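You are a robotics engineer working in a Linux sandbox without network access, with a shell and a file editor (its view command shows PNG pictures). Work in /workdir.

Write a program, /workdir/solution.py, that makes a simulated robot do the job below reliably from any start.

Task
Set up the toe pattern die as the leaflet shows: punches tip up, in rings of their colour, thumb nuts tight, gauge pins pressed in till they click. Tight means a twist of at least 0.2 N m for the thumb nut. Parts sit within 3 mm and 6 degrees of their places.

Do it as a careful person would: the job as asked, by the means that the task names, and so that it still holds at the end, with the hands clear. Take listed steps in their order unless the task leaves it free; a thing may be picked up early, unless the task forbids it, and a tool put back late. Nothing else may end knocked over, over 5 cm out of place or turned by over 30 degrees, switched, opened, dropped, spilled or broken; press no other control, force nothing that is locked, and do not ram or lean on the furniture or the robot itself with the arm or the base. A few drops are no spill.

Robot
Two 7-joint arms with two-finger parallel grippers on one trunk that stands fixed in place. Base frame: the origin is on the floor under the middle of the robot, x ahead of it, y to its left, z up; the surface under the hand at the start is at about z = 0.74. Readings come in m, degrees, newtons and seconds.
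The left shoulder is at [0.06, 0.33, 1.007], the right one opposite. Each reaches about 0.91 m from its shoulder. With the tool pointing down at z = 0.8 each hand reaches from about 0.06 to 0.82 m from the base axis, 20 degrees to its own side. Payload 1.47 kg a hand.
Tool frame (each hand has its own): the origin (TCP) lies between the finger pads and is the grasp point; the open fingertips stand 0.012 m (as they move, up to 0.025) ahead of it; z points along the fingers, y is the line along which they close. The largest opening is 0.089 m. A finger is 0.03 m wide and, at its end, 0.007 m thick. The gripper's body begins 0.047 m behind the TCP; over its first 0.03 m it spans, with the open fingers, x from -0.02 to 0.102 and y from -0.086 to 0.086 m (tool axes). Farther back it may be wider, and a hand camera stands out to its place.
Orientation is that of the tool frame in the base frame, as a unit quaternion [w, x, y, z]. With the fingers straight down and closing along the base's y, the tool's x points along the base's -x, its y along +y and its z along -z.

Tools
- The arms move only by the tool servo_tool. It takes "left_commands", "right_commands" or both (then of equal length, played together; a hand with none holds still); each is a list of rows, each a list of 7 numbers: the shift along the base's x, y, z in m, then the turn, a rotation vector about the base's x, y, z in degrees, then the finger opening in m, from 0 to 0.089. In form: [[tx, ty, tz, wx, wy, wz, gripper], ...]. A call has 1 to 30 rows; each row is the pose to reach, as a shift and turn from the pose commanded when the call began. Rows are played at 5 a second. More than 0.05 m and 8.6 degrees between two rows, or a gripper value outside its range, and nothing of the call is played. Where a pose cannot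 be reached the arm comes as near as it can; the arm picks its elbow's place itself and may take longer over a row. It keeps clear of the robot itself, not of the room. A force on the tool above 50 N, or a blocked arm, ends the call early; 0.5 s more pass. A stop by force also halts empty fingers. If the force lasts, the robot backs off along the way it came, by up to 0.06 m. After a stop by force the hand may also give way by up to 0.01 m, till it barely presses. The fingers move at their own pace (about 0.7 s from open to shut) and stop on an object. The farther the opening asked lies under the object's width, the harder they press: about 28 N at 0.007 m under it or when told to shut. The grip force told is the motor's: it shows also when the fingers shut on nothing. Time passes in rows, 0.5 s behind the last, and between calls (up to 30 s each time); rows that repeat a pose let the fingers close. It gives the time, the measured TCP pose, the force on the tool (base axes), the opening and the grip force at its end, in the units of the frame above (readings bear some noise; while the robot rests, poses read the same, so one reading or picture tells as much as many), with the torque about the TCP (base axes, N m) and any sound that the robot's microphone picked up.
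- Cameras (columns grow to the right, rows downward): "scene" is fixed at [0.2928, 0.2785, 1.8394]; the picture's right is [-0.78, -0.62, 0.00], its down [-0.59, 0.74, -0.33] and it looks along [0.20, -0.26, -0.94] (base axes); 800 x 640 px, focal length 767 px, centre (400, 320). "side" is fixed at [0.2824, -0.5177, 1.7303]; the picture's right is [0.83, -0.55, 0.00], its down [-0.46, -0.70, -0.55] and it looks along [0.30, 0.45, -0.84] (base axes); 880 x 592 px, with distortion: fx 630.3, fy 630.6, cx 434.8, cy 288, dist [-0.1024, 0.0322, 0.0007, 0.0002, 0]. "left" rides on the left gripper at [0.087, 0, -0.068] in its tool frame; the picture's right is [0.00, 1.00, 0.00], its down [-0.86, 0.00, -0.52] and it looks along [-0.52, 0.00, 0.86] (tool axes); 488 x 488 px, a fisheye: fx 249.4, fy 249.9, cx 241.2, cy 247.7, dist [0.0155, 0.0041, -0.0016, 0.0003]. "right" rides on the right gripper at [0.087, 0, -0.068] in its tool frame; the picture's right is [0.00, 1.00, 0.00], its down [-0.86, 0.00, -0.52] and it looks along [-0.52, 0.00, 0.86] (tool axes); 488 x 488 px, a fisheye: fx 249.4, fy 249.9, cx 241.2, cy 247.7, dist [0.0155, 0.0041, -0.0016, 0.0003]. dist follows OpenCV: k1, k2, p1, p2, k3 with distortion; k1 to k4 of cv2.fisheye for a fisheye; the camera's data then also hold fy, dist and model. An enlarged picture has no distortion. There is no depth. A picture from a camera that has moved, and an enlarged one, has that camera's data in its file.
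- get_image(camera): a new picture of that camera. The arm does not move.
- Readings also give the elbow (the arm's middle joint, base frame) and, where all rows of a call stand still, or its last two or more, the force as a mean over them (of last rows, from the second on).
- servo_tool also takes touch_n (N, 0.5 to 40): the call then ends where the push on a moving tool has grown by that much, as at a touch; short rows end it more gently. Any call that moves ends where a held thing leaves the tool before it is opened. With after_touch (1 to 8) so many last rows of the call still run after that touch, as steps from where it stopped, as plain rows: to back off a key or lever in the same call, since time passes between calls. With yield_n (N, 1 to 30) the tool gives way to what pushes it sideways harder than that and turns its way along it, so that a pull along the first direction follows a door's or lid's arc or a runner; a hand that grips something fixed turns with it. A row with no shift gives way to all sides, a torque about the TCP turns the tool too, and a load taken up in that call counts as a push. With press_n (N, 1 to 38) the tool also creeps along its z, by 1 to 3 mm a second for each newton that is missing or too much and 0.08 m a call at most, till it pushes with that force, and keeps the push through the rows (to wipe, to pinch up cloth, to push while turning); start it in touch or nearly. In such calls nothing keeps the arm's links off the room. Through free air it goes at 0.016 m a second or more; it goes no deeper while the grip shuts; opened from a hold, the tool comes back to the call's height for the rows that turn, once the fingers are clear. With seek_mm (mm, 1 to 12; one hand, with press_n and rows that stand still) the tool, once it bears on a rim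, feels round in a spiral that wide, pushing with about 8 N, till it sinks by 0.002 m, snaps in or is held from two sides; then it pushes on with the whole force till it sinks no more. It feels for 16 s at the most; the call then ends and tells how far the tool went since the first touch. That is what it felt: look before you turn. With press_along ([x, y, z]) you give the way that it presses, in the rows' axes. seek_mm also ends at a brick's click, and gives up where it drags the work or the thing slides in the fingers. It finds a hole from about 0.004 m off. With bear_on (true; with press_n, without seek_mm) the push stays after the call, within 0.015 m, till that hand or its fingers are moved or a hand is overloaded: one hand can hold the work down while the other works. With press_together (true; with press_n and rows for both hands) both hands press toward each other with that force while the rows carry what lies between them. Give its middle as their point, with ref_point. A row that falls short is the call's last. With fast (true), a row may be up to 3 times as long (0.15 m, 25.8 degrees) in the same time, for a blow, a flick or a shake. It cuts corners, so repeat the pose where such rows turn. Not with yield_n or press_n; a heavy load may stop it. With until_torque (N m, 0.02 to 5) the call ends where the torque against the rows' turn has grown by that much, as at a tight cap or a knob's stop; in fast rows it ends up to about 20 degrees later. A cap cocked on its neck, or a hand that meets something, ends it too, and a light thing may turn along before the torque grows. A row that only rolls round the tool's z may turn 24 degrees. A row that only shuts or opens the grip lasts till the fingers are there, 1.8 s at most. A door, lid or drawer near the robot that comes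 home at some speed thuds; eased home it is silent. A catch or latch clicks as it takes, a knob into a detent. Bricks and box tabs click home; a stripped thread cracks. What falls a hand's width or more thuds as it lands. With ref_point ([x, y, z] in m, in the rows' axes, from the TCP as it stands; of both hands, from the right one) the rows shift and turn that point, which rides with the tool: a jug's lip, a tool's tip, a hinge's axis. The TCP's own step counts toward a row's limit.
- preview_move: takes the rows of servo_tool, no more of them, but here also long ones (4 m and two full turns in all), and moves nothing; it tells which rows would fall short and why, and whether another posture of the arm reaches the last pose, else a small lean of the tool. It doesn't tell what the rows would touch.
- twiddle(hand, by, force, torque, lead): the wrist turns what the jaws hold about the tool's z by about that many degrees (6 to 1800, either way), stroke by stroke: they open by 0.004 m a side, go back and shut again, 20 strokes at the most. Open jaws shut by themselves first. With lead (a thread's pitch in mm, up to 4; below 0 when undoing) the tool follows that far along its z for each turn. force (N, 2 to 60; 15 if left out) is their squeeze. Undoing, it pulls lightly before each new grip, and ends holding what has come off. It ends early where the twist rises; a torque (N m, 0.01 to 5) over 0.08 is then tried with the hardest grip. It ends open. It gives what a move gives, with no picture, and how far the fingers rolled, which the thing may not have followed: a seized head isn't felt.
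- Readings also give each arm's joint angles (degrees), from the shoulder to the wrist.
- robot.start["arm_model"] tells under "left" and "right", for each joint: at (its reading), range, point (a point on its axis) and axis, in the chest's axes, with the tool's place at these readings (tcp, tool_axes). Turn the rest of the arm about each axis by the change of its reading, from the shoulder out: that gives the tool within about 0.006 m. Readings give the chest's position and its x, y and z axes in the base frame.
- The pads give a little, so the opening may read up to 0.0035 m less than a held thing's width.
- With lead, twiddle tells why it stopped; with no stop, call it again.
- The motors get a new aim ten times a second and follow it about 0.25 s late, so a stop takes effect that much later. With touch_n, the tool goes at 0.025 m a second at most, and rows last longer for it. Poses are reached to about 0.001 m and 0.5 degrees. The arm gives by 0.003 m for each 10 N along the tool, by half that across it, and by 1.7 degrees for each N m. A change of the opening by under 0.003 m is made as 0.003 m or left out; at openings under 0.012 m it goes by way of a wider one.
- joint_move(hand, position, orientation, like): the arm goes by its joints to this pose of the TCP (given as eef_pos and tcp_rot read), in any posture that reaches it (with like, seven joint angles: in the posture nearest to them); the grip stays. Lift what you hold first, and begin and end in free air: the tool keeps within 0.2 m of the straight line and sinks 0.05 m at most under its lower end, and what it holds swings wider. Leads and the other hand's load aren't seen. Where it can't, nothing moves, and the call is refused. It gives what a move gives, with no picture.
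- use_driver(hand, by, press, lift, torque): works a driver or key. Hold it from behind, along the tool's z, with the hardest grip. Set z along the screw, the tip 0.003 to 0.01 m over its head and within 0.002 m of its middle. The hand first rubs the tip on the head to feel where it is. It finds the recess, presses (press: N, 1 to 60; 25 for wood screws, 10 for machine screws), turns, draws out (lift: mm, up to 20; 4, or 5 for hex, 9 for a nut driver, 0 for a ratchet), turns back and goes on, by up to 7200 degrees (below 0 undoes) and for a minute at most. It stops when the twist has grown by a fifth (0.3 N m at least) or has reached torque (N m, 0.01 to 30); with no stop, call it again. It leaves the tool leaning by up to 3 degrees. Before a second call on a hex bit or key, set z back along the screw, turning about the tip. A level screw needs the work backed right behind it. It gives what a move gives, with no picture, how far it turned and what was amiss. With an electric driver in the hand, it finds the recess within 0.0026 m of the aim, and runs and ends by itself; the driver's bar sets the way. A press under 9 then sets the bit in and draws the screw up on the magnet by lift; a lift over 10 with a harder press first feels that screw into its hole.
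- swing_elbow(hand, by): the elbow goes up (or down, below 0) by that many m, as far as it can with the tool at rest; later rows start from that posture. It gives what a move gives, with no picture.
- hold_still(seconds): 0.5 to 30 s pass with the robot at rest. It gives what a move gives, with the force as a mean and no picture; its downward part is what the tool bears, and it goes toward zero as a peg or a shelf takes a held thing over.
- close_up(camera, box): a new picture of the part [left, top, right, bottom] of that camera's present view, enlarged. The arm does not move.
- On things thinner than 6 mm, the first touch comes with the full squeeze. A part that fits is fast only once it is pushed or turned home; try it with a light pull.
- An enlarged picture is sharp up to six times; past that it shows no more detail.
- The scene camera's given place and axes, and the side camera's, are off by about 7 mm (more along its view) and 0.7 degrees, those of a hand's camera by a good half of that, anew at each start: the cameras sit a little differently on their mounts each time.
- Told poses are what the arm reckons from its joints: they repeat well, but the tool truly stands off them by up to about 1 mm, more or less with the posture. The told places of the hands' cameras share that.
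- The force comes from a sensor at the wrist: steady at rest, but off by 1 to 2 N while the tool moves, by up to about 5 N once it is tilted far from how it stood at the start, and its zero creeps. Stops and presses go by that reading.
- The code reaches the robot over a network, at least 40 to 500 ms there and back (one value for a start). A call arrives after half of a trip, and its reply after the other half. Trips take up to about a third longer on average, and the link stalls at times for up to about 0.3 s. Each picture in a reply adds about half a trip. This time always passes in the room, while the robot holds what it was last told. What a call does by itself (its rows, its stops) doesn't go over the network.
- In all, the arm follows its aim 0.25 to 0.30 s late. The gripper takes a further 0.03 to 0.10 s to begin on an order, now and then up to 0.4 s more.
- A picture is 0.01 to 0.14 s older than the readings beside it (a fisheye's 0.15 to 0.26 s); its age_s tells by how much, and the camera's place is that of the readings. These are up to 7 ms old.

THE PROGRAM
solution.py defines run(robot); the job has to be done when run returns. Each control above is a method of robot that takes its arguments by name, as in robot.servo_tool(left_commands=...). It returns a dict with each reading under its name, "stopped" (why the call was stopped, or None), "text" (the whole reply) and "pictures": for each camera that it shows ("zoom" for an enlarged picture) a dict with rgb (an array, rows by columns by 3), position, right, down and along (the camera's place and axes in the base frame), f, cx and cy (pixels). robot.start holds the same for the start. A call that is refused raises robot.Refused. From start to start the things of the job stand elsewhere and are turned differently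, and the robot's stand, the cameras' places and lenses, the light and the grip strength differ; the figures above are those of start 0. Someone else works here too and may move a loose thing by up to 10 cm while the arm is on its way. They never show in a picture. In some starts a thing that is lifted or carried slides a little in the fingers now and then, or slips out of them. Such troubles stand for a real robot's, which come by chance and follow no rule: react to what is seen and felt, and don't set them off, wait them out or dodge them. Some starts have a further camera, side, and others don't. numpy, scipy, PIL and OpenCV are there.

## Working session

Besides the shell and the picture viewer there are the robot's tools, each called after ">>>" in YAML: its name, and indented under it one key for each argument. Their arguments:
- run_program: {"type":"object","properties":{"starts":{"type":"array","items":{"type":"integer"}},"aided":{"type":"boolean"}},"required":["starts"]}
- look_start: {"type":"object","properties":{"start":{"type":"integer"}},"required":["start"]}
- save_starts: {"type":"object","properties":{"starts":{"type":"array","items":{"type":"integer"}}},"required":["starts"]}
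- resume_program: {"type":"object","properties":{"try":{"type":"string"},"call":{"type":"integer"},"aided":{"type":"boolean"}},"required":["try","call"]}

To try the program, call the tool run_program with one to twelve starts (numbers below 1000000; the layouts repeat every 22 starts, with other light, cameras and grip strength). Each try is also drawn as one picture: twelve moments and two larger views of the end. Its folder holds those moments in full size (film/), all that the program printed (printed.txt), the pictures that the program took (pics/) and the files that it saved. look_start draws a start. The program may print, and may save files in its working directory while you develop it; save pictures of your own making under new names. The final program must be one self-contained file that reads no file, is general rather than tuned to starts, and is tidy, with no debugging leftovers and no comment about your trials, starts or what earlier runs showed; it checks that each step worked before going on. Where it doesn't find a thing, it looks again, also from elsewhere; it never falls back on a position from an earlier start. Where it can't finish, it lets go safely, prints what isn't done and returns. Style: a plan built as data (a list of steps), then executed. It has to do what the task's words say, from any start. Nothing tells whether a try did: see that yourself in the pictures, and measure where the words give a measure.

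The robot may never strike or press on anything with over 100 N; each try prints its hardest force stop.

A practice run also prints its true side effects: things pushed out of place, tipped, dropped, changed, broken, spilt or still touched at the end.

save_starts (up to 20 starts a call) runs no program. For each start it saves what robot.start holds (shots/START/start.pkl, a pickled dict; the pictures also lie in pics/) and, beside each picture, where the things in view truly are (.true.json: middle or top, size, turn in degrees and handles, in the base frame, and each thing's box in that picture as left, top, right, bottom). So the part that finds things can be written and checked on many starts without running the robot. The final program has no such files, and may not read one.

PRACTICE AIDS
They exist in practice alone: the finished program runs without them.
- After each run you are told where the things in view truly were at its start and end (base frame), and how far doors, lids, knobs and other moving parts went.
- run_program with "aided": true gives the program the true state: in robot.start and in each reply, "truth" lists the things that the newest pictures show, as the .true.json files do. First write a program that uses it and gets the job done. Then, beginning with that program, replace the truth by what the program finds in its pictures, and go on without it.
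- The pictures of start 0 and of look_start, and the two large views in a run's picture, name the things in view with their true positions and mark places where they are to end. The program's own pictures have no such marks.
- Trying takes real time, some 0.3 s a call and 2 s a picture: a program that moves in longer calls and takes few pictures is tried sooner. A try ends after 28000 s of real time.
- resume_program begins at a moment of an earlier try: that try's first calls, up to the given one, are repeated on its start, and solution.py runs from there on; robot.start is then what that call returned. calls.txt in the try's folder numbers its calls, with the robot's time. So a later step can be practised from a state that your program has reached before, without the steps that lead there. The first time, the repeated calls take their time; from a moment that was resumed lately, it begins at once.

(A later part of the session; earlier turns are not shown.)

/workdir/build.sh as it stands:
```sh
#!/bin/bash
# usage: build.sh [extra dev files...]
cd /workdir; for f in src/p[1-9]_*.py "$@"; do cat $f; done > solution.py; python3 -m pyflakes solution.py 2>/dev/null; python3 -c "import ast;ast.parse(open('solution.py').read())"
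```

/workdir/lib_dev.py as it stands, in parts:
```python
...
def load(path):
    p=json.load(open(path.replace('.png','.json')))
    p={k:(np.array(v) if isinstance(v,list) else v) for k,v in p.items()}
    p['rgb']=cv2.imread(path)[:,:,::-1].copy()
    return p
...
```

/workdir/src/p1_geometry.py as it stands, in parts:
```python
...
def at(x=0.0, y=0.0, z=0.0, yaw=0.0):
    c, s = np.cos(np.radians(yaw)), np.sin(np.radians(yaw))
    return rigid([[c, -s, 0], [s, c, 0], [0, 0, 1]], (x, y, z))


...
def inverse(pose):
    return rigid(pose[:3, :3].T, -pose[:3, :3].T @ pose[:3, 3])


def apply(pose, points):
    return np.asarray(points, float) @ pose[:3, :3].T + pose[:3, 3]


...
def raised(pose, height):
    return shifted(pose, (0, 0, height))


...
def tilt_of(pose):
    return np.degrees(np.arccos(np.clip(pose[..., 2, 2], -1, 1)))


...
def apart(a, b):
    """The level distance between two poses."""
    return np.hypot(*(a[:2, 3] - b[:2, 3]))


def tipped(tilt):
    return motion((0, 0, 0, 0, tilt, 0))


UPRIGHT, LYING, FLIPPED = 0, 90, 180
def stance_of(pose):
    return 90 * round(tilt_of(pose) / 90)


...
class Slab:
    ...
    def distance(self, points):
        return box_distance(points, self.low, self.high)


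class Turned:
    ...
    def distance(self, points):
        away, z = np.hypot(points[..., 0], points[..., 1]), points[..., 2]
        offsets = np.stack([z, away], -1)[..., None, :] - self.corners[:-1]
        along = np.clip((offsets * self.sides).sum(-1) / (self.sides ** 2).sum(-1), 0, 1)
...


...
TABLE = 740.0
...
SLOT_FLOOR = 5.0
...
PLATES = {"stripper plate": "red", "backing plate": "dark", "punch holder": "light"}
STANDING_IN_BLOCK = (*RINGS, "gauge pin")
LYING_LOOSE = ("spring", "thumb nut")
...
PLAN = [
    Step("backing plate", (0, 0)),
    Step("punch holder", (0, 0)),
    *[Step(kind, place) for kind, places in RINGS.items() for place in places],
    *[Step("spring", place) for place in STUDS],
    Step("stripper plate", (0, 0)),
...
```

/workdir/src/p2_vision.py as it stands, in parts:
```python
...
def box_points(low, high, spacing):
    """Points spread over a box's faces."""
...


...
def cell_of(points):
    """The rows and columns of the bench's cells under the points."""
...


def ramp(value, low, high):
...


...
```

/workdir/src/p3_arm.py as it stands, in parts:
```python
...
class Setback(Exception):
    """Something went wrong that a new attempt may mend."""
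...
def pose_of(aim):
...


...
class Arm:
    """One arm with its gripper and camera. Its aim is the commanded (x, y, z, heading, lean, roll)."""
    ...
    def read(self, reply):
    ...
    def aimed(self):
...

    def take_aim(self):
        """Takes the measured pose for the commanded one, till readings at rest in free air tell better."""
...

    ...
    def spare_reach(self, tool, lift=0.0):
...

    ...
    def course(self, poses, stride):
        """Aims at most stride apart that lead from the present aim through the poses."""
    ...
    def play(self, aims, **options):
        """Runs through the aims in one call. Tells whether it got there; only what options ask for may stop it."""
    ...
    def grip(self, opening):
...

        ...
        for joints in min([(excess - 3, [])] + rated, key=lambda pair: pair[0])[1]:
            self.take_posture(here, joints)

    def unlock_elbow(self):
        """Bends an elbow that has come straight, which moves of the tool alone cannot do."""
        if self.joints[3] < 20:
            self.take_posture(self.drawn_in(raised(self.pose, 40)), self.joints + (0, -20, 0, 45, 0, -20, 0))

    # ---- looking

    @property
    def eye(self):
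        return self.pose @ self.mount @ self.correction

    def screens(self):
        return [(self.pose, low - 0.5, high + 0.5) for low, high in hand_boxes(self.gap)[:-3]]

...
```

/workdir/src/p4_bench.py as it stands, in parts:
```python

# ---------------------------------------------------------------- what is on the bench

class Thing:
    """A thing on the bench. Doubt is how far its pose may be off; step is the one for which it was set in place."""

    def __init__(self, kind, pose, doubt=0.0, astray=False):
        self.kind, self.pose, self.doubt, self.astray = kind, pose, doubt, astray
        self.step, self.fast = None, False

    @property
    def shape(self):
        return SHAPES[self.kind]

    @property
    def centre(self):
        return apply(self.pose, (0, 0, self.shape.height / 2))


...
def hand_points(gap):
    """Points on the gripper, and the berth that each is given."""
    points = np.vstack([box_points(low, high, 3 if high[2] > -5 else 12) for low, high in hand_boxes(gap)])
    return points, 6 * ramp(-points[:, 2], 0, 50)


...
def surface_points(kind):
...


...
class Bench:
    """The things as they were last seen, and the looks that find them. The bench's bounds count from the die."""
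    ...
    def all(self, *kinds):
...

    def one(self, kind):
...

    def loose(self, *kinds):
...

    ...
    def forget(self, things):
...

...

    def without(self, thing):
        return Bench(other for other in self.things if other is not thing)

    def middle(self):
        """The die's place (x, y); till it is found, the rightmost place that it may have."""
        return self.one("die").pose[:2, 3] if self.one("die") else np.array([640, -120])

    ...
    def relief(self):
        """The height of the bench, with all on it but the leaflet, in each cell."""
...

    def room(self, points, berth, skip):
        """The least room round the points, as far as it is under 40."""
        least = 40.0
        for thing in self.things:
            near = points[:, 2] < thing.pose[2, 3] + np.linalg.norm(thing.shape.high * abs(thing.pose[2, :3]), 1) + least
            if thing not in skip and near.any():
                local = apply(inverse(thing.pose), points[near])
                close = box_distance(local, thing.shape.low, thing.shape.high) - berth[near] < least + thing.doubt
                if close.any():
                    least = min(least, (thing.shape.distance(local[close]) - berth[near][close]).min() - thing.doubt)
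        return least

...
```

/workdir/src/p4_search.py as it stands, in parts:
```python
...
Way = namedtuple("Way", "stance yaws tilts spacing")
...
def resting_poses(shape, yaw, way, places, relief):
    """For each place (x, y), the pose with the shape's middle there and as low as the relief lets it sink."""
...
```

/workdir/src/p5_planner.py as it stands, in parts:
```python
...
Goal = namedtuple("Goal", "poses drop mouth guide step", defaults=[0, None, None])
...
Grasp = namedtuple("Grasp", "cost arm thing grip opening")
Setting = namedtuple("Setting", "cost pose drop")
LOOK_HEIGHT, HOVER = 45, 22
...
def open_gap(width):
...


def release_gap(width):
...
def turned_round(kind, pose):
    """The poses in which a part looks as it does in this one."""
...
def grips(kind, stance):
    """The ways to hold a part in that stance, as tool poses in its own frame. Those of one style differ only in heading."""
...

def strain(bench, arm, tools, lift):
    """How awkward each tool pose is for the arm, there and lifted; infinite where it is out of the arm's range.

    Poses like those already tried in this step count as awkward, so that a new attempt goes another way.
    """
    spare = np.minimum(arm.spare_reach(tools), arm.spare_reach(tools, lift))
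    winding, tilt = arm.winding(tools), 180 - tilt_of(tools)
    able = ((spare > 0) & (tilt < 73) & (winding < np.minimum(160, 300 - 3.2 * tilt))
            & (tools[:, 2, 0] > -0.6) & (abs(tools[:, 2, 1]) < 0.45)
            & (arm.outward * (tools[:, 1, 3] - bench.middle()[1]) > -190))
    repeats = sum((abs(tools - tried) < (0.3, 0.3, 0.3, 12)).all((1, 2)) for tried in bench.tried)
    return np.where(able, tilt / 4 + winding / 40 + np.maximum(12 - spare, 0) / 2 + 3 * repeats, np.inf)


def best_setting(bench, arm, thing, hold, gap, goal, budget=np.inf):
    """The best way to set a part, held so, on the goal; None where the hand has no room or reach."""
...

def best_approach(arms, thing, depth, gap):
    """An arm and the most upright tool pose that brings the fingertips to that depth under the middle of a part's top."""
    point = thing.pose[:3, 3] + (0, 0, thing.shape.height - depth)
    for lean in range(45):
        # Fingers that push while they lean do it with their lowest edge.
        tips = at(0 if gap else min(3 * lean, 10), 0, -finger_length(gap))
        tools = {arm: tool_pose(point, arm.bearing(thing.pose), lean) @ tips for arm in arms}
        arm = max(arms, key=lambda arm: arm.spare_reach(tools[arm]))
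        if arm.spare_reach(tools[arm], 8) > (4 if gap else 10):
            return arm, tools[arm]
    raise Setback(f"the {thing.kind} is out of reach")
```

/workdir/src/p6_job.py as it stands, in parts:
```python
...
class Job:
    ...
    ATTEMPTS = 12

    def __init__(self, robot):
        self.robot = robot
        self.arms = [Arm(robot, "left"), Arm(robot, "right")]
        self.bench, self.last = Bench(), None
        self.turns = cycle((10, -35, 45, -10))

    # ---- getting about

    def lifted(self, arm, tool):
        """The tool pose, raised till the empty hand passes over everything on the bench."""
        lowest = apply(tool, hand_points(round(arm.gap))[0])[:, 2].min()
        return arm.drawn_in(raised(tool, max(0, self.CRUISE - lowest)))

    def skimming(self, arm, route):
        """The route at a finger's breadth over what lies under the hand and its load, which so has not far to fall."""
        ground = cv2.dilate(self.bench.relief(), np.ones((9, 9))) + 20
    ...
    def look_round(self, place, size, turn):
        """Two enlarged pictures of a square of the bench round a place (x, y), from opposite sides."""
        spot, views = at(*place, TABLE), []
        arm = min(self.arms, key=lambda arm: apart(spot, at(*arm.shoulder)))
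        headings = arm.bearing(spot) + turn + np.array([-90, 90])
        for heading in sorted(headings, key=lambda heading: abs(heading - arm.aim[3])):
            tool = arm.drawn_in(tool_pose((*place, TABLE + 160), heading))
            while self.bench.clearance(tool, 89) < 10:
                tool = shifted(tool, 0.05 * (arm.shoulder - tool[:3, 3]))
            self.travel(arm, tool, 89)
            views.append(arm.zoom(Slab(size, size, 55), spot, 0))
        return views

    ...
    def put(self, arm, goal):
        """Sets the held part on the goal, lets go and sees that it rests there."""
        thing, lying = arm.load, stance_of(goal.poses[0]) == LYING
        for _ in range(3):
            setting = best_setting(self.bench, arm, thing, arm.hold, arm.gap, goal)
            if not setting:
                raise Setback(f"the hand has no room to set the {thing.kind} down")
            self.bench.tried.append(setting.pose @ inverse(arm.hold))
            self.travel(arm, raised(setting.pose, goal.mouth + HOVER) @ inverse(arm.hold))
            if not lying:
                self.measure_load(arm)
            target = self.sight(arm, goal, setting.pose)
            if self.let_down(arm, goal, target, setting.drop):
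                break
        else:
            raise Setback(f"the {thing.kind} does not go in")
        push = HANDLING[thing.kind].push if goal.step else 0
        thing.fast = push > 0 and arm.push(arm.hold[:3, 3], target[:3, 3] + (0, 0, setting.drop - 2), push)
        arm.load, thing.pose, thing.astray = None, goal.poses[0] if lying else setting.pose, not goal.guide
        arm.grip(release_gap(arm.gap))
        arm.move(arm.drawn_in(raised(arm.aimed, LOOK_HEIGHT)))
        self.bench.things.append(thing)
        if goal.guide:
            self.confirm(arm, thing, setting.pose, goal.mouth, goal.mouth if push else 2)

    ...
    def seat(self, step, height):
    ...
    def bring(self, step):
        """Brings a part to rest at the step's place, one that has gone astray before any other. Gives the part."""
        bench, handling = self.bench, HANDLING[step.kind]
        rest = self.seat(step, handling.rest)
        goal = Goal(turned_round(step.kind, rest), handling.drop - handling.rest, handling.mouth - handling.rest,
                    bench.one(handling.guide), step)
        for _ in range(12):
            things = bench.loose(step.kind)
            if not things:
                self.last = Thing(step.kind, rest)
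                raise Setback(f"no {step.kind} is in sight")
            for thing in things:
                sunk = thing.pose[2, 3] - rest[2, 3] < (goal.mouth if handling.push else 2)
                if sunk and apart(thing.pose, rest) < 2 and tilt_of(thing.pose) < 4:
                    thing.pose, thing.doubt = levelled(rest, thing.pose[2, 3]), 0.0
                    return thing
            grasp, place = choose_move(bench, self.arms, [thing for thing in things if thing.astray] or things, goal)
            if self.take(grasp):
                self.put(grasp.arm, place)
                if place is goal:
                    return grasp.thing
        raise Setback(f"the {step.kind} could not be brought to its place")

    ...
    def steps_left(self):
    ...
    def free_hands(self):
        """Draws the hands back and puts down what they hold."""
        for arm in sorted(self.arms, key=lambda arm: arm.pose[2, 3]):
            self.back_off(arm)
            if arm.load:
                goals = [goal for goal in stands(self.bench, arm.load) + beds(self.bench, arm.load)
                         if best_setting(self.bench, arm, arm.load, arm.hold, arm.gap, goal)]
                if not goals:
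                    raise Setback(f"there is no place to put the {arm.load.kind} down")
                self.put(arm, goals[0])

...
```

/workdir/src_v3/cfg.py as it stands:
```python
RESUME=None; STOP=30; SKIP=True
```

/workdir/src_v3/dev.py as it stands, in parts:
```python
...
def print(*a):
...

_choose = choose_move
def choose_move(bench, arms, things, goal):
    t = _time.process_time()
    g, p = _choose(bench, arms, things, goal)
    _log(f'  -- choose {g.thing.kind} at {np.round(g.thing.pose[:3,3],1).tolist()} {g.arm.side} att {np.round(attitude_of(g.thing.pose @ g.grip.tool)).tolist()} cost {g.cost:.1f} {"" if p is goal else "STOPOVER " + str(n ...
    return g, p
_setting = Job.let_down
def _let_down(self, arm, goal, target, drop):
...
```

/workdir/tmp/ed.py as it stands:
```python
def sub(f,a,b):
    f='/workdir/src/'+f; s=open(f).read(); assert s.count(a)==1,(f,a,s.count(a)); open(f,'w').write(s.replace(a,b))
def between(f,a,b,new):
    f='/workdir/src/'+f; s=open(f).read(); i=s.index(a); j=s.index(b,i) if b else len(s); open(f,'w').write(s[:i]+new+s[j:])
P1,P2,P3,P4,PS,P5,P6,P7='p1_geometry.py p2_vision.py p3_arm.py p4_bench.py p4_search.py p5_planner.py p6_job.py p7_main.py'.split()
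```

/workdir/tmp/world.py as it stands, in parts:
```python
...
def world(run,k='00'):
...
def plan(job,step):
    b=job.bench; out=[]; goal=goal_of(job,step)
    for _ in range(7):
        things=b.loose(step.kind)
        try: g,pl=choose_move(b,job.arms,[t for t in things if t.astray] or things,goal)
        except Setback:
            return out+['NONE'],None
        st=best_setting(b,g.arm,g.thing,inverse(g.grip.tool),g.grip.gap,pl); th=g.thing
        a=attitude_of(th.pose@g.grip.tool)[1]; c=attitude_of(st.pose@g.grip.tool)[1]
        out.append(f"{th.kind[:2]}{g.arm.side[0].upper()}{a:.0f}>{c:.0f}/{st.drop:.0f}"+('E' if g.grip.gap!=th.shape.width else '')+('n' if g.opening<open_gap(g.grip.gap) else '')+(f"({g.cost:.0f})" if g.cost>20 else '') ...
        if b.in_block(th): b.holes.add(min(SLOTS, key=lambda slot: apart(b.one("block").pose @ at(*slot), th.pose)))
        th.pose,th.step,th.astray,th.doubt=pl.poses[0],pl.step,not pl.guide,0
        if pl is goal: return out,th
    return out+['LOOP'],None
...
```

```bash
cd /workdir && python3 - <<'E'
exec(open('/workdir/tmp/ed.py').read())
sub('dev.py','''cost {g.cost:.1f} {"" if p is goal else "STOPOVER " + str(np.round(p.poses[0][:3,3]).tolist())}''','''gap {g.grip.gap:.0f}/{g.opening:.0f} cost {g.cost:.1f} {"" if p is goal else "STOPOVER " + str((np.round(p.poses[0][:3,3]).tolist(), stance_of(p.poses[0])))}''')
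E
cat > tmp/mc.py <<'E'
__name__='x'; exec(open('/workdir/tmp/world.py').read())
rng=np.random.default_rng(int(sys.argv[1])); T0=time.time()
runs=[f[5:] for f in glob.glob('runs/02[03]_start*') if glob.glob(f+'/state19.pkl')]
while time.time()-T0<float(sys.argv[2]):
    run=rng.choice(runs); k=int(rng.choice(eval(sys.argv[3]))); job=world(run,f'{k:02d}'); b=job.bench; step=PLAN[k]
    th=b.loose(step.kind)[0]; b.forget([th]); sh=th.shape
    a,c=th.pose[:2,3],job.seat(step,0)[:2,3]; relief=b.relief()
    st=LYING if step.kind!='thumb nut' else rng.choice([LYING,FLIPPED])
    if len(sys.argv)>4: st=int(sys.argv[4])
    for _ in range(200):
        p=a+(c-a)*rng.random()**0.7+rng.normal(0,25,2)
        pose=resting_poses(sh,rng.uniform(0,360),Way(st,[0],[(0,0)],1),p[None],relief)[0]
        pts=apply(pose,surface_points(step.kind)); low=pts[:,2].min()
        g=relief[cell_of(apply(pose,[(0,0,sh.height*.3),(0,0,sh.height*.7)]))]
        if b.room(pts,np.zeros(len(pts)),[])>-0.6 and abs(g-low).max()<1.5 and low<800: break
    th=Thing(step.kind,pose,1,True); b.things.append(th); t=time.time()
    out,ok=plan(job,step)
    print(run[9:],k,step.kind[:3],st,th.kind[:0],np.round(p-b.middle()).tolist(),round(low),' '.join(out),f'{time.time()-t:.0f}s',flush=True)
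E
export OMP_NUM_THREADS=1; (python3 tmp/mc.py 1 150 'range(2,13)' > tmp/o1 & python3 tmp/mc.py 2 150 '[13,14,16,17,18,19]' > tmp/o2; wait); cat tmp/o1 | head -50; cat tmp/o2 | head -30
```

```text
45 7 sma 90  [-2.0, 12.0] 782 laR-0>-0/0(25)[hole] smR-0>-0/3[bed] smR-20>70/6(48)[hole] smR-0>-0/0 148s
25 6 med 90  [-1.0, -49.0] 782 meR-0>-0/3[bed] meL-20>70/6(48)[hole] meR-0>-0/0 39s
25 14 spr 90  [2.0, -339.0] 740 spR-0>-0/3[bed] spL-20>70/3(36)[stand] spR-0>-0/0 53s
30 18 gau 90  [-51.0, -185.0] 740 gaR-20>70/0(33)[hole] gaR-0>-0/0 1s
25 14 spr 90  [14.0, -188.0] 740 spR-0>-0/3[bed] spL-20>70/3(36)[stand] spR-0>-0/0 53s
45 16 thu 90  [35.0, -36.0] 760 NONE 0s
30 17 thu 90  [-37.0, -114.0] 760 thR-20>70/0n(52)[stand] thR-0>-0/0 6s
45 16 thu 180  [52.0, -125.0] 760 thR-27>63/3(33)[bed] thR-25>65/0(34)[stand] thL-0>-0/0 46s
```

```bash
cd /workdir && export OMP_NUM_THREADS=1; python3 -m cProfile -s tottime tmp/mc.py 2 20 '[13,14,16,17,18,19]' | head -24; python3 - <<'E'
__name__='x'; exec(open('/workdir/tmp/world.py').read())
print(len(hand_points(20)[0]), [len(grips(k,90)) for k in ('small punch','spring','thumb nut','gauge pin')])
E
```

```text
25 14 spr 90  [2.0, -339.0] 740 spR-0>-0/3[bed] spL-20>70/3(36)[stand] spR-0>-0/0 59s
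         9108960 function calls (9091937 primitive calls) in 59.479 seconds

   Ordered by: internal time

   ncalls  tottime  percall  cumtime  percall filename:lineno(function)
  1015022   28.844    0.000   28.844    0.000 {method 'reduce' of 'numpy.ufunc' objects}
     7224    9.352    0.001   55.245    0.008 <string>:946(room)
   197232    8.149    0.000   37.243    0.000 <string>:114(box_distance)
   201226    4.695    0.000    4.742    0.000 <string>:41(apply)
   402991    2.212    0.000   10.633    0.000 _linalg.py:2623(norm)
   197800    0.866    0.000    1.766    0.000 <string>:37(inverse)
   207146    0.447    0.000    0.604    0.000 _twodim_base_impl.py:176(eye)
    46146    0.445    0.000    0.645    0.000 function_base.py:26(linspace)
   207139    0.345    0.000    0.948    0.000 <string>:21(rigid)
     1913    0.323    0.000   56.065    0.029 <string>:1281(best_setting)
     6871    0.232    0.000   56.318    0.008 <string>:958(clearance)
   388903    0.206    0.000    0.943    0.000 {method 'any' of 'numpy.ndarray' objects}
   205504    0.152    0.000    0.152    0.000 {built-in method builtins.abs}
   604405    0.149    0.000    0.149    0.000 <string>:863(shape)
   388903    0.127    0.000    0.736    0.000 _methods.py:57(_any)
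   204105    0.116    0.000   20.222    0.000 {method 'max' of 'numpy.ndarray' objects}
   614805    0.109    0.000    0.109    0.000 {built-in method numpy.asarray}
     1070    0.105    0.000    0.260    0.000 <string>:185(distance)
2968 [204, 185, 137, 187]
```

```bash
cd /workdir && python3 - <<'E'
exec(open('/workdir/tmp/ed.py').read())
between(P4,'    def room(self','    # ---- looking','''    def room(self, points, berth, skip, plenty):
        """The least room round the points, as far as it lies between none and plenty."""
        least, (x, y, z) = plenty, points.T.copy()
        for thing in self.things:
            if least > 0 and thing not in skip:
                low, high = thing.shape.low, thing.shape.high
                middle = apply(thing.pose, (low + high) / 2)
                half = abs(thing.pose[:3, :3]) @ (high - low) / 2 + least + BERTH + thing.doubt
                near = (z < middle[2] + half[2]) & (abs(x - middle[0]) < half[0]) & (abs(y - middle[1]) < half[1])
                if near.any():
                    distances = thing.shape.distance(apply(inverse(thing.pose), points[near])) - berth[near]
                    least = min(least, distances.min() - thing.doubt)
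        return least

    def clearance(self, tool, gap, skip=(), plenty=3):
        """The least room round the gripper, as far as it lies between none and plenty."""
        points, berth = hand_points(round(gap))
        points = apply(tool, points)
        walls = self.middle() + (self.BACK_WALL, self.LEFT_WALL) - (points[:, 0].max(), points[:, 1].max())
        return self.room(points, berth, skip, min(plenty, *walls, (points[:, 2] - TABLE - berth).min()))

''')
sub(P4,'return points, 6 * ramp(','return points, BERTH * ramp(')
sub(P4,'''class Thing:''','''BERTH = 6


class Thing:''')
sub(P4,'''# ---------------------------------------------------------------- what is on the bench

''','''
# ---------------------------------------------------------------- what is on the bench

''')
sub(P6,'while self.bench.clearance(tool, 89) < 10:','while self.bench.clearance(tool, 89, plenty=10) < 10:')
between(P5,'def strain(','def best_approach','''class Planner:
    """Chooses grasps and places on the bench as it is at the moment."""

    def __init__(self, bench, arms):
        self.bench, self.arms, self.openings = bench, arms, {}

    def without(self, thing):
        return Planner(Bench(other for other in self.bench.things if other is not thing), self.arms)

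    def strain(self, arm, tools, lift):
        """How awkward each tool pose is for the arm, there and lifted; infinite where it is out of the arm's range.

        Poses like those already tried in this step count as awkward, so that a new attempt goes another way.
        """
        spare = np.minimum(arm.spare_reach(tools), arm.spare_reach(tools, lift))
        winding, tilt = arm.winding(tools), 180 - tilt_of(tools)
        able = ((spare > 0) & (tilt < 73) & (winding < np.minimum(160, 300 - 3.2 * tilt))
                & (tools[:, 2, 0] > -0.6) & (abs(tools[:, 2, 1]) < 0.45)
                & (arm.outward * (tools[:, 1, 3] - self.bench.middle()[1]) > -190))
        repeats = sum((abs(tools - tried) < (0.3, 0.3, 0.3, 12)).all((1, 2)) for tried in self.bench.tried)
        return np.where(able, tilt / 4 + winding / 40 + np.maximum(12 - spare, 0) / 2 + 3 * repeats, np.inf)

    def setting(self, arm, thing, hold, gap, goal, budget=np.inf):
        """The best way to set a part, held so, on the goal; None where the hand has no room or reach."""
        tools = goal.poses @ inverse(hold)
        costs, best = self.strain(arm, tools, goal.mouth + HOVER), None
        if goal.step:
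            costs[tilt_of(tools) < 180 - 36] = np.inf
        for k in np.argsort(costs):
            for drop in np.linspace(0, goal.drop, 1 + int(np.ceil(goal.drop / 3))):
                if costs[k] + drop / 2 >= budget:
                    break
                room = self.bench.clearance(raised(tools[k], drop), release_gap(gap), [thing])
                room = self.bench.clearance(raised(tools[k], drop), gap, [thing], room)
                cost = costs[k] + drop / 2 + 3 * max(0, 2.5 - room)
                if room > 0.8 and cost < budget:
                    best, budget = Setting(cost, goal.poses[k], drop), cost
        return best

    def opening(self, thing, grip):
        """How far to open the fingers on the way to a grip, and what the lack of room costs: infinite where there is none."""
        tool = thing.pose @ grip.tool
        shut = self.bench.clearance(tool, grip.gap, [thing])
        for opening, cost in ((open_gap(grip.gap), 0), (release_gap(grip.gap), 12)):
            room = self.bench.clearance(tool, opening, [thing], shut)
            room = self.bench.clearance(raised(tool, 25), opening, [thing], room)
            if room > 0.5:
                return opening, cost + 3 * max(0, 2.5 - room)
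        return None, np.inf

    def grasp(self, things, goal=None):
        """The best grasp on one of the things that also lets it be set on the goal; None where there is none."""
        ways = []
        for thing, arm in product(things, self.arms):
            choice = [grip for grip in grips(thing.kind, stance_of(thing.pose))
                      if grip.gap == thing.shape.width or not (goal and goal.step)]
            costs = self.strain(arm, thing.pose @ np.array([grip.tool for grip in choice]), LOOK_HEIGHT)
            costs += apart(thing.pose, at(*arm.shoulder)) / 200
            ways += [(cost + grip.cost, arm, thing, grip) for cost, grip in zip(costs, choice) if cost < np.inf]
        best, budget, settings = None, np.inf, {}
        for cost, arm, thing, grip in sorted(ways, key=lambda way: way[0]):
            if cost + settings.get((arm, grip.style), 0) >= budget:
                continue
            if (thing, id(grip)) not in self.openings:
                self.openings[thing, id(grip)] = self.opening(thing, grip)
            opening, tightness = self.openings[thing, id(grip)]
            if goal and opening and (arm, grip.style) not in settings:
                setting = self.setting(arm, thing, inverse(grip.tool), grip.gap, goal, budget - cost)
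                settings[arm, grip.style] = setting.cost if setting else np.inf
            cost += tightness + settings.get((arm, grip.style), 0)
            if cost < budget:
                best, budget = Grasp(cost, arm, thing, grip, opening), cost
        return best

    def roomiest(self, thing, poses, under=()):
        """Of the poses, a few that lie apart, within easy reach and with the most room round the thing."""
        points, chosen = box_points(thing.shape.low, thing.shape.high, 10), []
        rooms = [self.bench.room(apply(pose, points), np.zeros(len(points)), [thing, *under], 40) for pose in poses]
        handy = at(500, self.bench.middle()[1])
        for room, pose in sorted(zip(rooms, poses), key=lambda pair: apart(pair[1], handy) / 20 - pair[0]):
            if room > 12 and len(chosen) < 4 and all(apart(pose, other) > 55 for other in chosen):
                chosen.append(pose)
        return chosen

    def bare_spots(self, thing):
        return self.roomiest(thing, [at(x, self.bench.middle()[1] + y, TABLE)
                                     for x, y in product(range(410, 640, 30), range(-150, 151, 30))])

    def stands(self, thing):
        """Goals at which the thing can stand for a while: in the block or on the rack, else on the bare bench."""
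        block, rack, goals = self.bench.one("block"), self.bench.one("rack"), []
        if block and thing.kind in STANDING_IN_BLOCK:
            holes = [block.pose @ at(*slot, SLOT_FLOOR) for slot in self.bench.holes]
            goals = [Goal(turned_round(thing.kind, pose), 6, 13, block) for pose in self.roomiest(thing, holes, [block])]
        on_rails = [rack.pose @ at(z=20)] if rack and thing.kind in PLATES else []
        poses = self.roomiest(thing, on_rails, self.bench.all("rack", "rail")) + self.bare_spots(thing)
        return goals + [Goal(turned_round(thing.kind, pose), 3) for pose in poses]

    def beds(self, thing):
        """Goals at which a round thing can lie on its side on the bare bench."""
        if thing.kind in PLATES:
            return []
        lying = at(z=thing.shape.radius) @ tipped(LYING) @ at(z=-thing.shape.height / 2)
        return [Goal(turned_round(thing.kind, spot @ at(yaw=yaw) @ lying), 3)
                for spot, yaw in product(self.bare_spots(thing), (0, 90, -90, 180))]

    def detour(self, thing, goal):
        """A grasp and a stopover that bring the thing nearer to the goal: stood up, or laid where it can be stood up."""
        stands, later = self.stands(thing), self.without(thing)
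        stopovers = [(stand, [goal]) for stand in stands]
        if stance_of(thing.pose) != UPRIGHT:
            stopovers += [(bed, stands) for bed in self.beds(thing)]
        for stopover, onward in stopovers:
            grasp, moved = self.grasp([thing], stopover), Thing(thing.kind, stopover.poses[0])
            if grasp and any(later.grasp([moved], place) for place in onward):
                return grasp, stopover
        return None

    def clearing(self, thing):
        """A grasp and a stopover that take a neighbour out of the fingers' way to the thing."""
        covered, centre = any(plate.step for plate in self.bench.all("stripper plate")), at(*thing.centre)
        near = [other for other in self.bench.all(*STANDING_IN_BLOCK, *LYING_LOOSE)
                if other is not thing and not (covered and other.step) and apart(other.pose, centre) < 60]
        for other in sorted(near, key=lambda other: (not self.without(other).grasp([thing]), apart(other.pose, centre))):
            for stand in self.stands(other):
                grasp = self.grasp([other], stand)
                if grasp:
                    return grasp, stand
        return None

    def move(self, things, goal):
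        """A grasp and where it takes its part: to the goal if it can, else to a stopover."""
        grasp = self.grasp(things, goal)
        if grasp:
            return grasp, goal
        for thing in things:
            move = self.detour(thing, goal) or thing.astray and self.clearing(thing)
            if move:
                return move
        raise Setback(f"the hands cannot get at the {things[0].kind}")


''')
between(P4,'    def without(self','    def middle(self','')
sub(P6,'best_setting(self.bench, arm, thing, arm.hold, arm.gap, goal)','self.planner().setting(arm, thing, arm.hold, arm.gap, goal)')
sub(P6,'choose_move(bench, self.arms, [thing','self.planner().move([thing')
sub(P6,'''                goals = [goal for goal in stands(self.bench, arm.load) + beds(self.bench, arm.load)
                         if best_setting(self.bench, arm, arm.load, arm.hold, arm.gap, goal)]
''','''                planner = self.planner()
                goals = [goal for goal in planner.stands(arm.load) + planner.beds(arm.load)
                         if planner.setting(arm, arm.load, arm.hold, arm.gap, goal)]
''')
sub(P6,'''    # ---- getting about
''','''    def planner(self):
        return Planner(self.bench, self.arms)

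    # ---- getting about
''')
sub('dev.py','''_choose = choose_move
def choose_move(bench, arms, things, goal):''','''_choose = Planner.move
def _choose2(self, things, goal):''')
sub('dev.py','_choose(bench, arms, things, goal)','_choose(self, things, goal)')
sub('dev.py','''_setting = Job.let_down''','''Planner.move = _choose2
_setting = Job.let_down''')
s=open('/workdir/tmp/world.py').read().replace('choose_move(b,job.arms,','job.planner().move(').replace('best_setting(b,','job.planner().setting(')
open('/workdir/tmp/world.py','w').write(s)
E
./build.sh; export OMP_NUM_THREADS=1; python3 tmp/world.py 020_start23 & python3 tmp/world.py 020_start39; wait; (python3 tmp/mc.py 1 120 'range(2,13)' > tmp/o1 & python3 tmp/mc.py 2 120 '[13,14,16,17,18,19]' > tmp/o2; wait); cat tmp/o1 | head -45; cat tmp/o2 | head -30
```

```text
020_start23 baL11>11/9 puL-0>-0/0E(27)[stand] puL11>11/3 laR-0>-0/0 meR-0>-0/0 meR-0>-0/0 meR-0>-0/0 meR-0>-0/0 smR-0>-0/0 smR-0>-0/0 smR-0>-0/6 smR-0>-0/0 smR-0>-0/0 smR-0>-0/6 spR2>2/0 spR-0>-0/0 stL11>11/0 thR2>2/0 thL19>19/0 gaR7>7/0 gaR-0>-0/0 5s
020_start39 baL23>23/9(23) puL23>23/3(20) laR7>7/0 meR11>11/0 meR2>2/0 meR11>11/0 meR4>4/0 smR15>15/0 smR-0>-0/0 smR15>15/0 smR15>15/0 smR7>7/0 smR2>2/6 spR19>19/0 spL31>31/0(21) stL23>23/0 thL7>7/0 thR2>2/0 gaR23>23/2 gaR15>15/0 6sTraceback (most recent call last):
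  File "/workdir/tmp/mc.py", line 15, in <module>
    if b.room(pts,np.zeros(len(pts)),[])>-0.6 and abs(g-low).max()<1.5 and low<800: break
       ~~~~~~^^^^^^^^^^^^^^^^^^^^^^^^^^^
TypeError: Bench.room() missing 1 required positional argument: 'plenty'
Traceback (most recent call last):
  File "/workdir/tmp/mc.py", line 15, in <module>
    if b.room(pts,np.zeros(len(pts)),[])>-0.6 and abs(g-low).max()<1.5 and low<800: break
       ~~~~~~^^^^^^^^^^^^^^^^^^^^^^^^^^^
TypeError: Bench.room() missing 1 required positional argument: 'plenty'
```

```bash
cd /workdir && sed -i 's/np.zeros(len(pts)),\[\])>-0.6/np.zeros(len(pts))-0.6,[],3)>0/' tmp/mc.py; export OMP_NUM_THREADS=1; (python3 tmp/mc.py 1 100 'range(2,13)' > tmp/o1 & python3 tmp/mc.py 2 100 '[13,14,16,17,18,19]' > tmp/o2; wait); wc -l tmp/o1 tmp/o2; cat tmp/o1 | head -36; cat tmp/o2 | head -30; grep -h "NONE\|LOOP" tmp/o1 tmp/o2
```

```text
  27 tmp/o1
  53 tmp/o2
  80 total
45 7 sma 90  [-2.0, 12.0] 782 laR-0>-0/0(25)[hole] smR-0>-0/3[bed] smR-20>70/6(48)[hole] smR-0>-0/0 10s
25 6 med 90  [-1.0, -49.0] 782 meR-0>-0/3[bed] meL-20>70/6(48)[hole] meR-0>-0/0 4s
25 10 sma 90  [-80.0, -148.0] 758 gaR-0>-0/0[hole] smR-0>-0/3n(26)[bed] smR-20>70/6(48)[hole] smR4>4/0 6s
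45 8 sma 90  [3.0, -79.0] 782 smR-0>-0/3(20)[bed] smR-20>70/6(48)[hole] smR-0>-0/0 4s
44 10 sma 90  [-13.0, -291.0] 758 smR-20>70/6n(61)[hole] smR-0>-0/0 3s
25 11 sma 90  [-62.0, -118.0] 760 smL-20>70/3(42)[stand] smL-0>-0/0 2s
43 9 sma 90  [-27.0, 12.0] 782 smR-0>-0/3(20)[bed] smR-20>70/6(49)[hole] smR-0>-0/6 5s
45 9 sma 90  [-97.0, -177.0] 758 smR-0>-0/3n(26)[bed] smR-20>70/6(48)[hole] smR-0>-0/6 5s
45 8 sma 90  [-85.0, -163.0] 758 smR-20>70/6n(64)[hole] smR-0>-0/0 3s
25 11 sma 90  [-114.0, -168.0] 758 smR-20>70/6n(62)[hole] smL-0>-0/0 1s
43 2 lar 90  [-89.0, -164.0] 740 laL-0>-0/3[bed] laR-20>70/0(41)[stand] laR-0>-0/0 4s
23 6 med 90  [-46.0, -119.0] 760 meR-20>70/6(51)[hole] meR-0>-0/0 1s
44 6 med 90  [-13.0, -92.0] 782 meR-0>-0/3(21)[bed] meR-20>70/6(48)[hole] meR-0>-0/0 4s
25 9 sma 90  [-8.0, -24.0] 782 smL-0>-0/3[bed] smL-20>70/6(48)[hole] smL-0>-0/0 5s
45 6 med 90  [7.0, -104.0] 760 NONE 0s
30 10 sma 90  [-67.0, -216.0] 740 smR-0>-0/3(27)[bed] smR-20>70/6(49)[hole] smR-0>-0/0 6s
30 7 sma 90  [-191.0, -307.0] 740 smR-20>70/6(49)[hole] smR-0>-0/0 2s
44 10 sma 90  [13.0, -162.0] 740 smR-0>-0/3[bed] smR-20>70/6(48)[hole] smR-0>-0/0 6s
30 5 med 90  [-6.0, 60.0] 782 meL-25>65/0n(62)[stand] meR-0>-0/0 0s
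43 10 sma 90  [-34.0, -243.0] 740 smR-20>70/6(48)[hole] smR-0>-0/0 2s
45 4 med 90  [-18.0, -56.0] 782 meR-0>-0/3[bed] meR-20>70/6(48)[hole] meR-0>-0/0 3s
43 11 sma 90  [-118.0, -108.0] 740 smL-20>70/0(43)[stand] smL-0>-0/6 4s
44 10 sma 90  [-32.0, -154.0] 740 smR-0>-0/3[bed] smR-20>70/6(48)[hole] smR-0>-0/0 6s
45 9 sma 90  [-85.0, -167.0] 758 smR-20>70/6n(61)[hole] smR-0>-0/6 3s
44 7 sma 90  [-63.0, -102.0] 760 smR-0>-0/3[bed] smR-20>70/6(48)[hole] smR-0>-0/0 7s
45 9 sma 90  [-58.0, -24.0] 760 smR-20>70/6(51)[hole] smR-0>-0/6 2s
30 9 sma 90  [-84.0, -186.0] 740 smR-20>70/6(47)[hole] smR-0>-0/6 2s
25 14 spr 90  [2.0, -339.0] 740 spR-0>-0/3[bed] spL-20>70/3(36)[stand] spR-0>-0/0 2s
30 18 gau 90  [-51.0, -185.0] 740 gaR-20>70/0(35)[hole] gaR-0>-0/0 1s
25 14 spr 90  [14.0, -188.0] 740 spR-0>-0/3[bed] spL-20>70/3(36)[stand] spR-0>-0/0 3s
45 16 thu 90  [35.0, -36.0] 760 NONE 0s
30 17 thu 90  [-37.0, -114.0] 760 thR-20>70/0n(52)[stand] thR-0>-0/0 0s
45 16 thu 180  [52.0, -125.0] 760 thR-23>67/3(33)[bed] thR-25>65/0(34)[stand] thL-0>-0/0 3s
25 19 gau 90  [-79.0, -325.0] 758 gaR-20>70/0(38)[hole] gaR11>11/0 1s
30 17 thu 180  [-28.0, -166.0] 740 thR55>-35/3(31)[bed] thR-25>65/0(34)[stand] thR-0>-0/0 3s
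25 17 thu 90  [58.0, -155.0] 740 thR-0>-0/0E(24)[bed] thR-20>70/0(34)[stand] thR-0>-0/0 2s
23 13 spr 90  [-260.0, -166.0] 740 spR-20>70/0(34)[stand] spL-0>-0/0 1s
43 16 thu 90  [-90.0, -47.0] 740 thR-20>70/0n(53)[stand] thR-0>-0/0 0s
30 17 thu 180  [-4.0, -220.0] 740 thR55>-35/3(41)[bed] thR-25>65/0(34)[stand] thR-0>-0/0 3s
23 14 spr 90  [26.0, -233.0] 740 spR-0>-0/3[bed] spR-20>70/3(36)[stand] spR-0>-0/0 2s
44 18 gau 90  [39.0, -116.0] 760 gaR-0>-0/0E(21)[bed] gaR-20>70/0(34)[hole] gaR4>4/0 3s
43 17 thu 180  [87.0, -126.0] 740 NONE 1s
30 18 gau 90  [37.0, -112.0] 760 gaR-0>-0/3[bed] gaR-20>70/0(34)[hole] gaR-0>-0/0 3s
30 16 thu 180  [12.0, -192.0] 740 thR55>-35/3(31)[bed] thR-20>70/0(35)[stand] thR-0>-0/0 3s
44 19 gau 90  [36.0, -189.0] 740 gaR-0>-0/3[bed] gaR-20>70/0(34)[hole] gaR-0>-0/0 4s
30 13 spr 90  [-57.0, 43.0] 760 spR-0>-0/3[bed] spR-20>70/0(37)[stand] spR-0>-0/0 3s
23 14 spr 90  [-25.0, -116.0] 760 spR-20>70/3(35)[stand] spR-0>-0/0 1s
30 18 gau 90  [31.0, 30.0] 760 NONE 0s
30 17 thu 90  [9.0, -175.0] 740 thR-0>-0/0E(20)[bed] thR-25>65/0(34)[stand] thR-0>-0/0 2s
44 16 thu 180  [-68.0, -38.0] 760 thL55>-35/3(28)[bed] thR-20>70/0(34)[stand] thR-0>-0/0 3s
43 19 gau 90  [-29.0, -160.0] 740 gaR-0>-0/0E(23)[bed] gaR-20>70/0(34)[hole] gaR-0>-0/0 3s
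43 13 spr 90  [58.0, 90.0] 760 spL-0>-0/3[bed] spR-20>70/0(36)[stand] spR-0>-0/0 3s
43 17 thu 90  [54.0, -145.0] 740 thR15>15/0(34)[bed] thR-20>70/0(34)[stand] thR-0>-0/0 2s
30 13 spr 90  [-50.0, 88.0] 760 spR-0>-0/0E(22)[bed] spR-20>70/0(37)[stand] spR-0>-0/0 3s
25 13 spr 90  [-4.0, -304.0] 740 spR-0>-0/3[bed] spL-20>70/3(36)[stand] spL-0>-0/0 2s
30 14 spr 90  [-78.0, -110.0] 740 spR-0>-0/0E(26)[bed] spR-20>70/0(37)[stand] spR-0>-0/0 3s
44 16 thu 90  [-152.0, -103.0] 740 thL-20>70/0(34)[stand] thR-0>-0/0 1s
45 6 med 90  [7.0, -104.0] 760 NONE 0s
45 16 thu 90  [35.0, -36.0] 760 NONE 0s
43 17 thu 180  [87.0, -126.0] 740 NONE 1s
30 18 gau 90  [31.0, 30.0] 760 NONE 0s
45 19 gau 90  [38.0, -82.0] 760 NONE 0s
25 19 gau 90  [54.0, -57.0] 760 NONE 0s
25 18 gau 90  [41.0, -22.0] 760 NONE 0s
23 16 thu 180  [49.0, -75.0] 760 NONE 1s
```

```bash
cd /workdir && cat > tmp/dropexp.py <<'E'

_rng = np.random.default_rng()
_dropped = set()
_put = Job.put
def _put2(self, arm, goal):
    k = PLAN.index(self.steps_left()[0])
    arm.fuse = None
    if k not in _dropped and _rng.random() < PDROP.get(arm.load.kind, 0.4):
        arm.fuse = _rng.random()
    _dropped.add(k)
    return _put(self, arm, goal)
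Job.put = _put2
_move3 = Arm.move
def _move4(self, *poses, **k):
    if self.load and getattr(self, 'fuse', None) is not None and len(poses) > 3:
        aims = self.course(poses, 16); aims += aims[-1:] * 4
        n = int(self.fuse * (len(aims) - 2)); self.fuse = None
        aims = aims[:n + 2]
        while len(aims) > 20:
            self.play(aims[:12]); aims = aims[12:]; n -= 12
        start, back = self.aim, self.aimed[:3, :3].T
        rows = [[*(aim[:3] - start[:3]) / 1000, *Rotation.from_matrix(pose_of(aim)[:3, :3] @ back).as_rotvec(degrees=True), 0 if i < n else min(89, self.gap + 7) / 1000] for i, aim in enumerate(aims)]
        self.read(self.robot.servo_tool(**{self.side + "_commands": np.array(rows).tolist()}))
        self.take_aim(); self.opening = self.gap
        thing, self.load = self.load, None
        thing.pose = self.pose @ self.hold
        raise Setback(f"FORCED drop of the {thing.kind} at {np.round(thing.pose[:3, 3]).tolist()}")
    return _move3(self, *poses, **k)
Arm.move = _move4
E
echo "RESUME=None; STOP=30; PDROP={'backing plate':0.3,'punch holder':0.3,'spring':0.4,'gauge pin':0.6,'thumb nut':0.4}" > src/cfg.py; ./build.sh src/dev.py src/devrun.py src/cfg.py tmp/dropexp.py
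```

```text
(no output)
```

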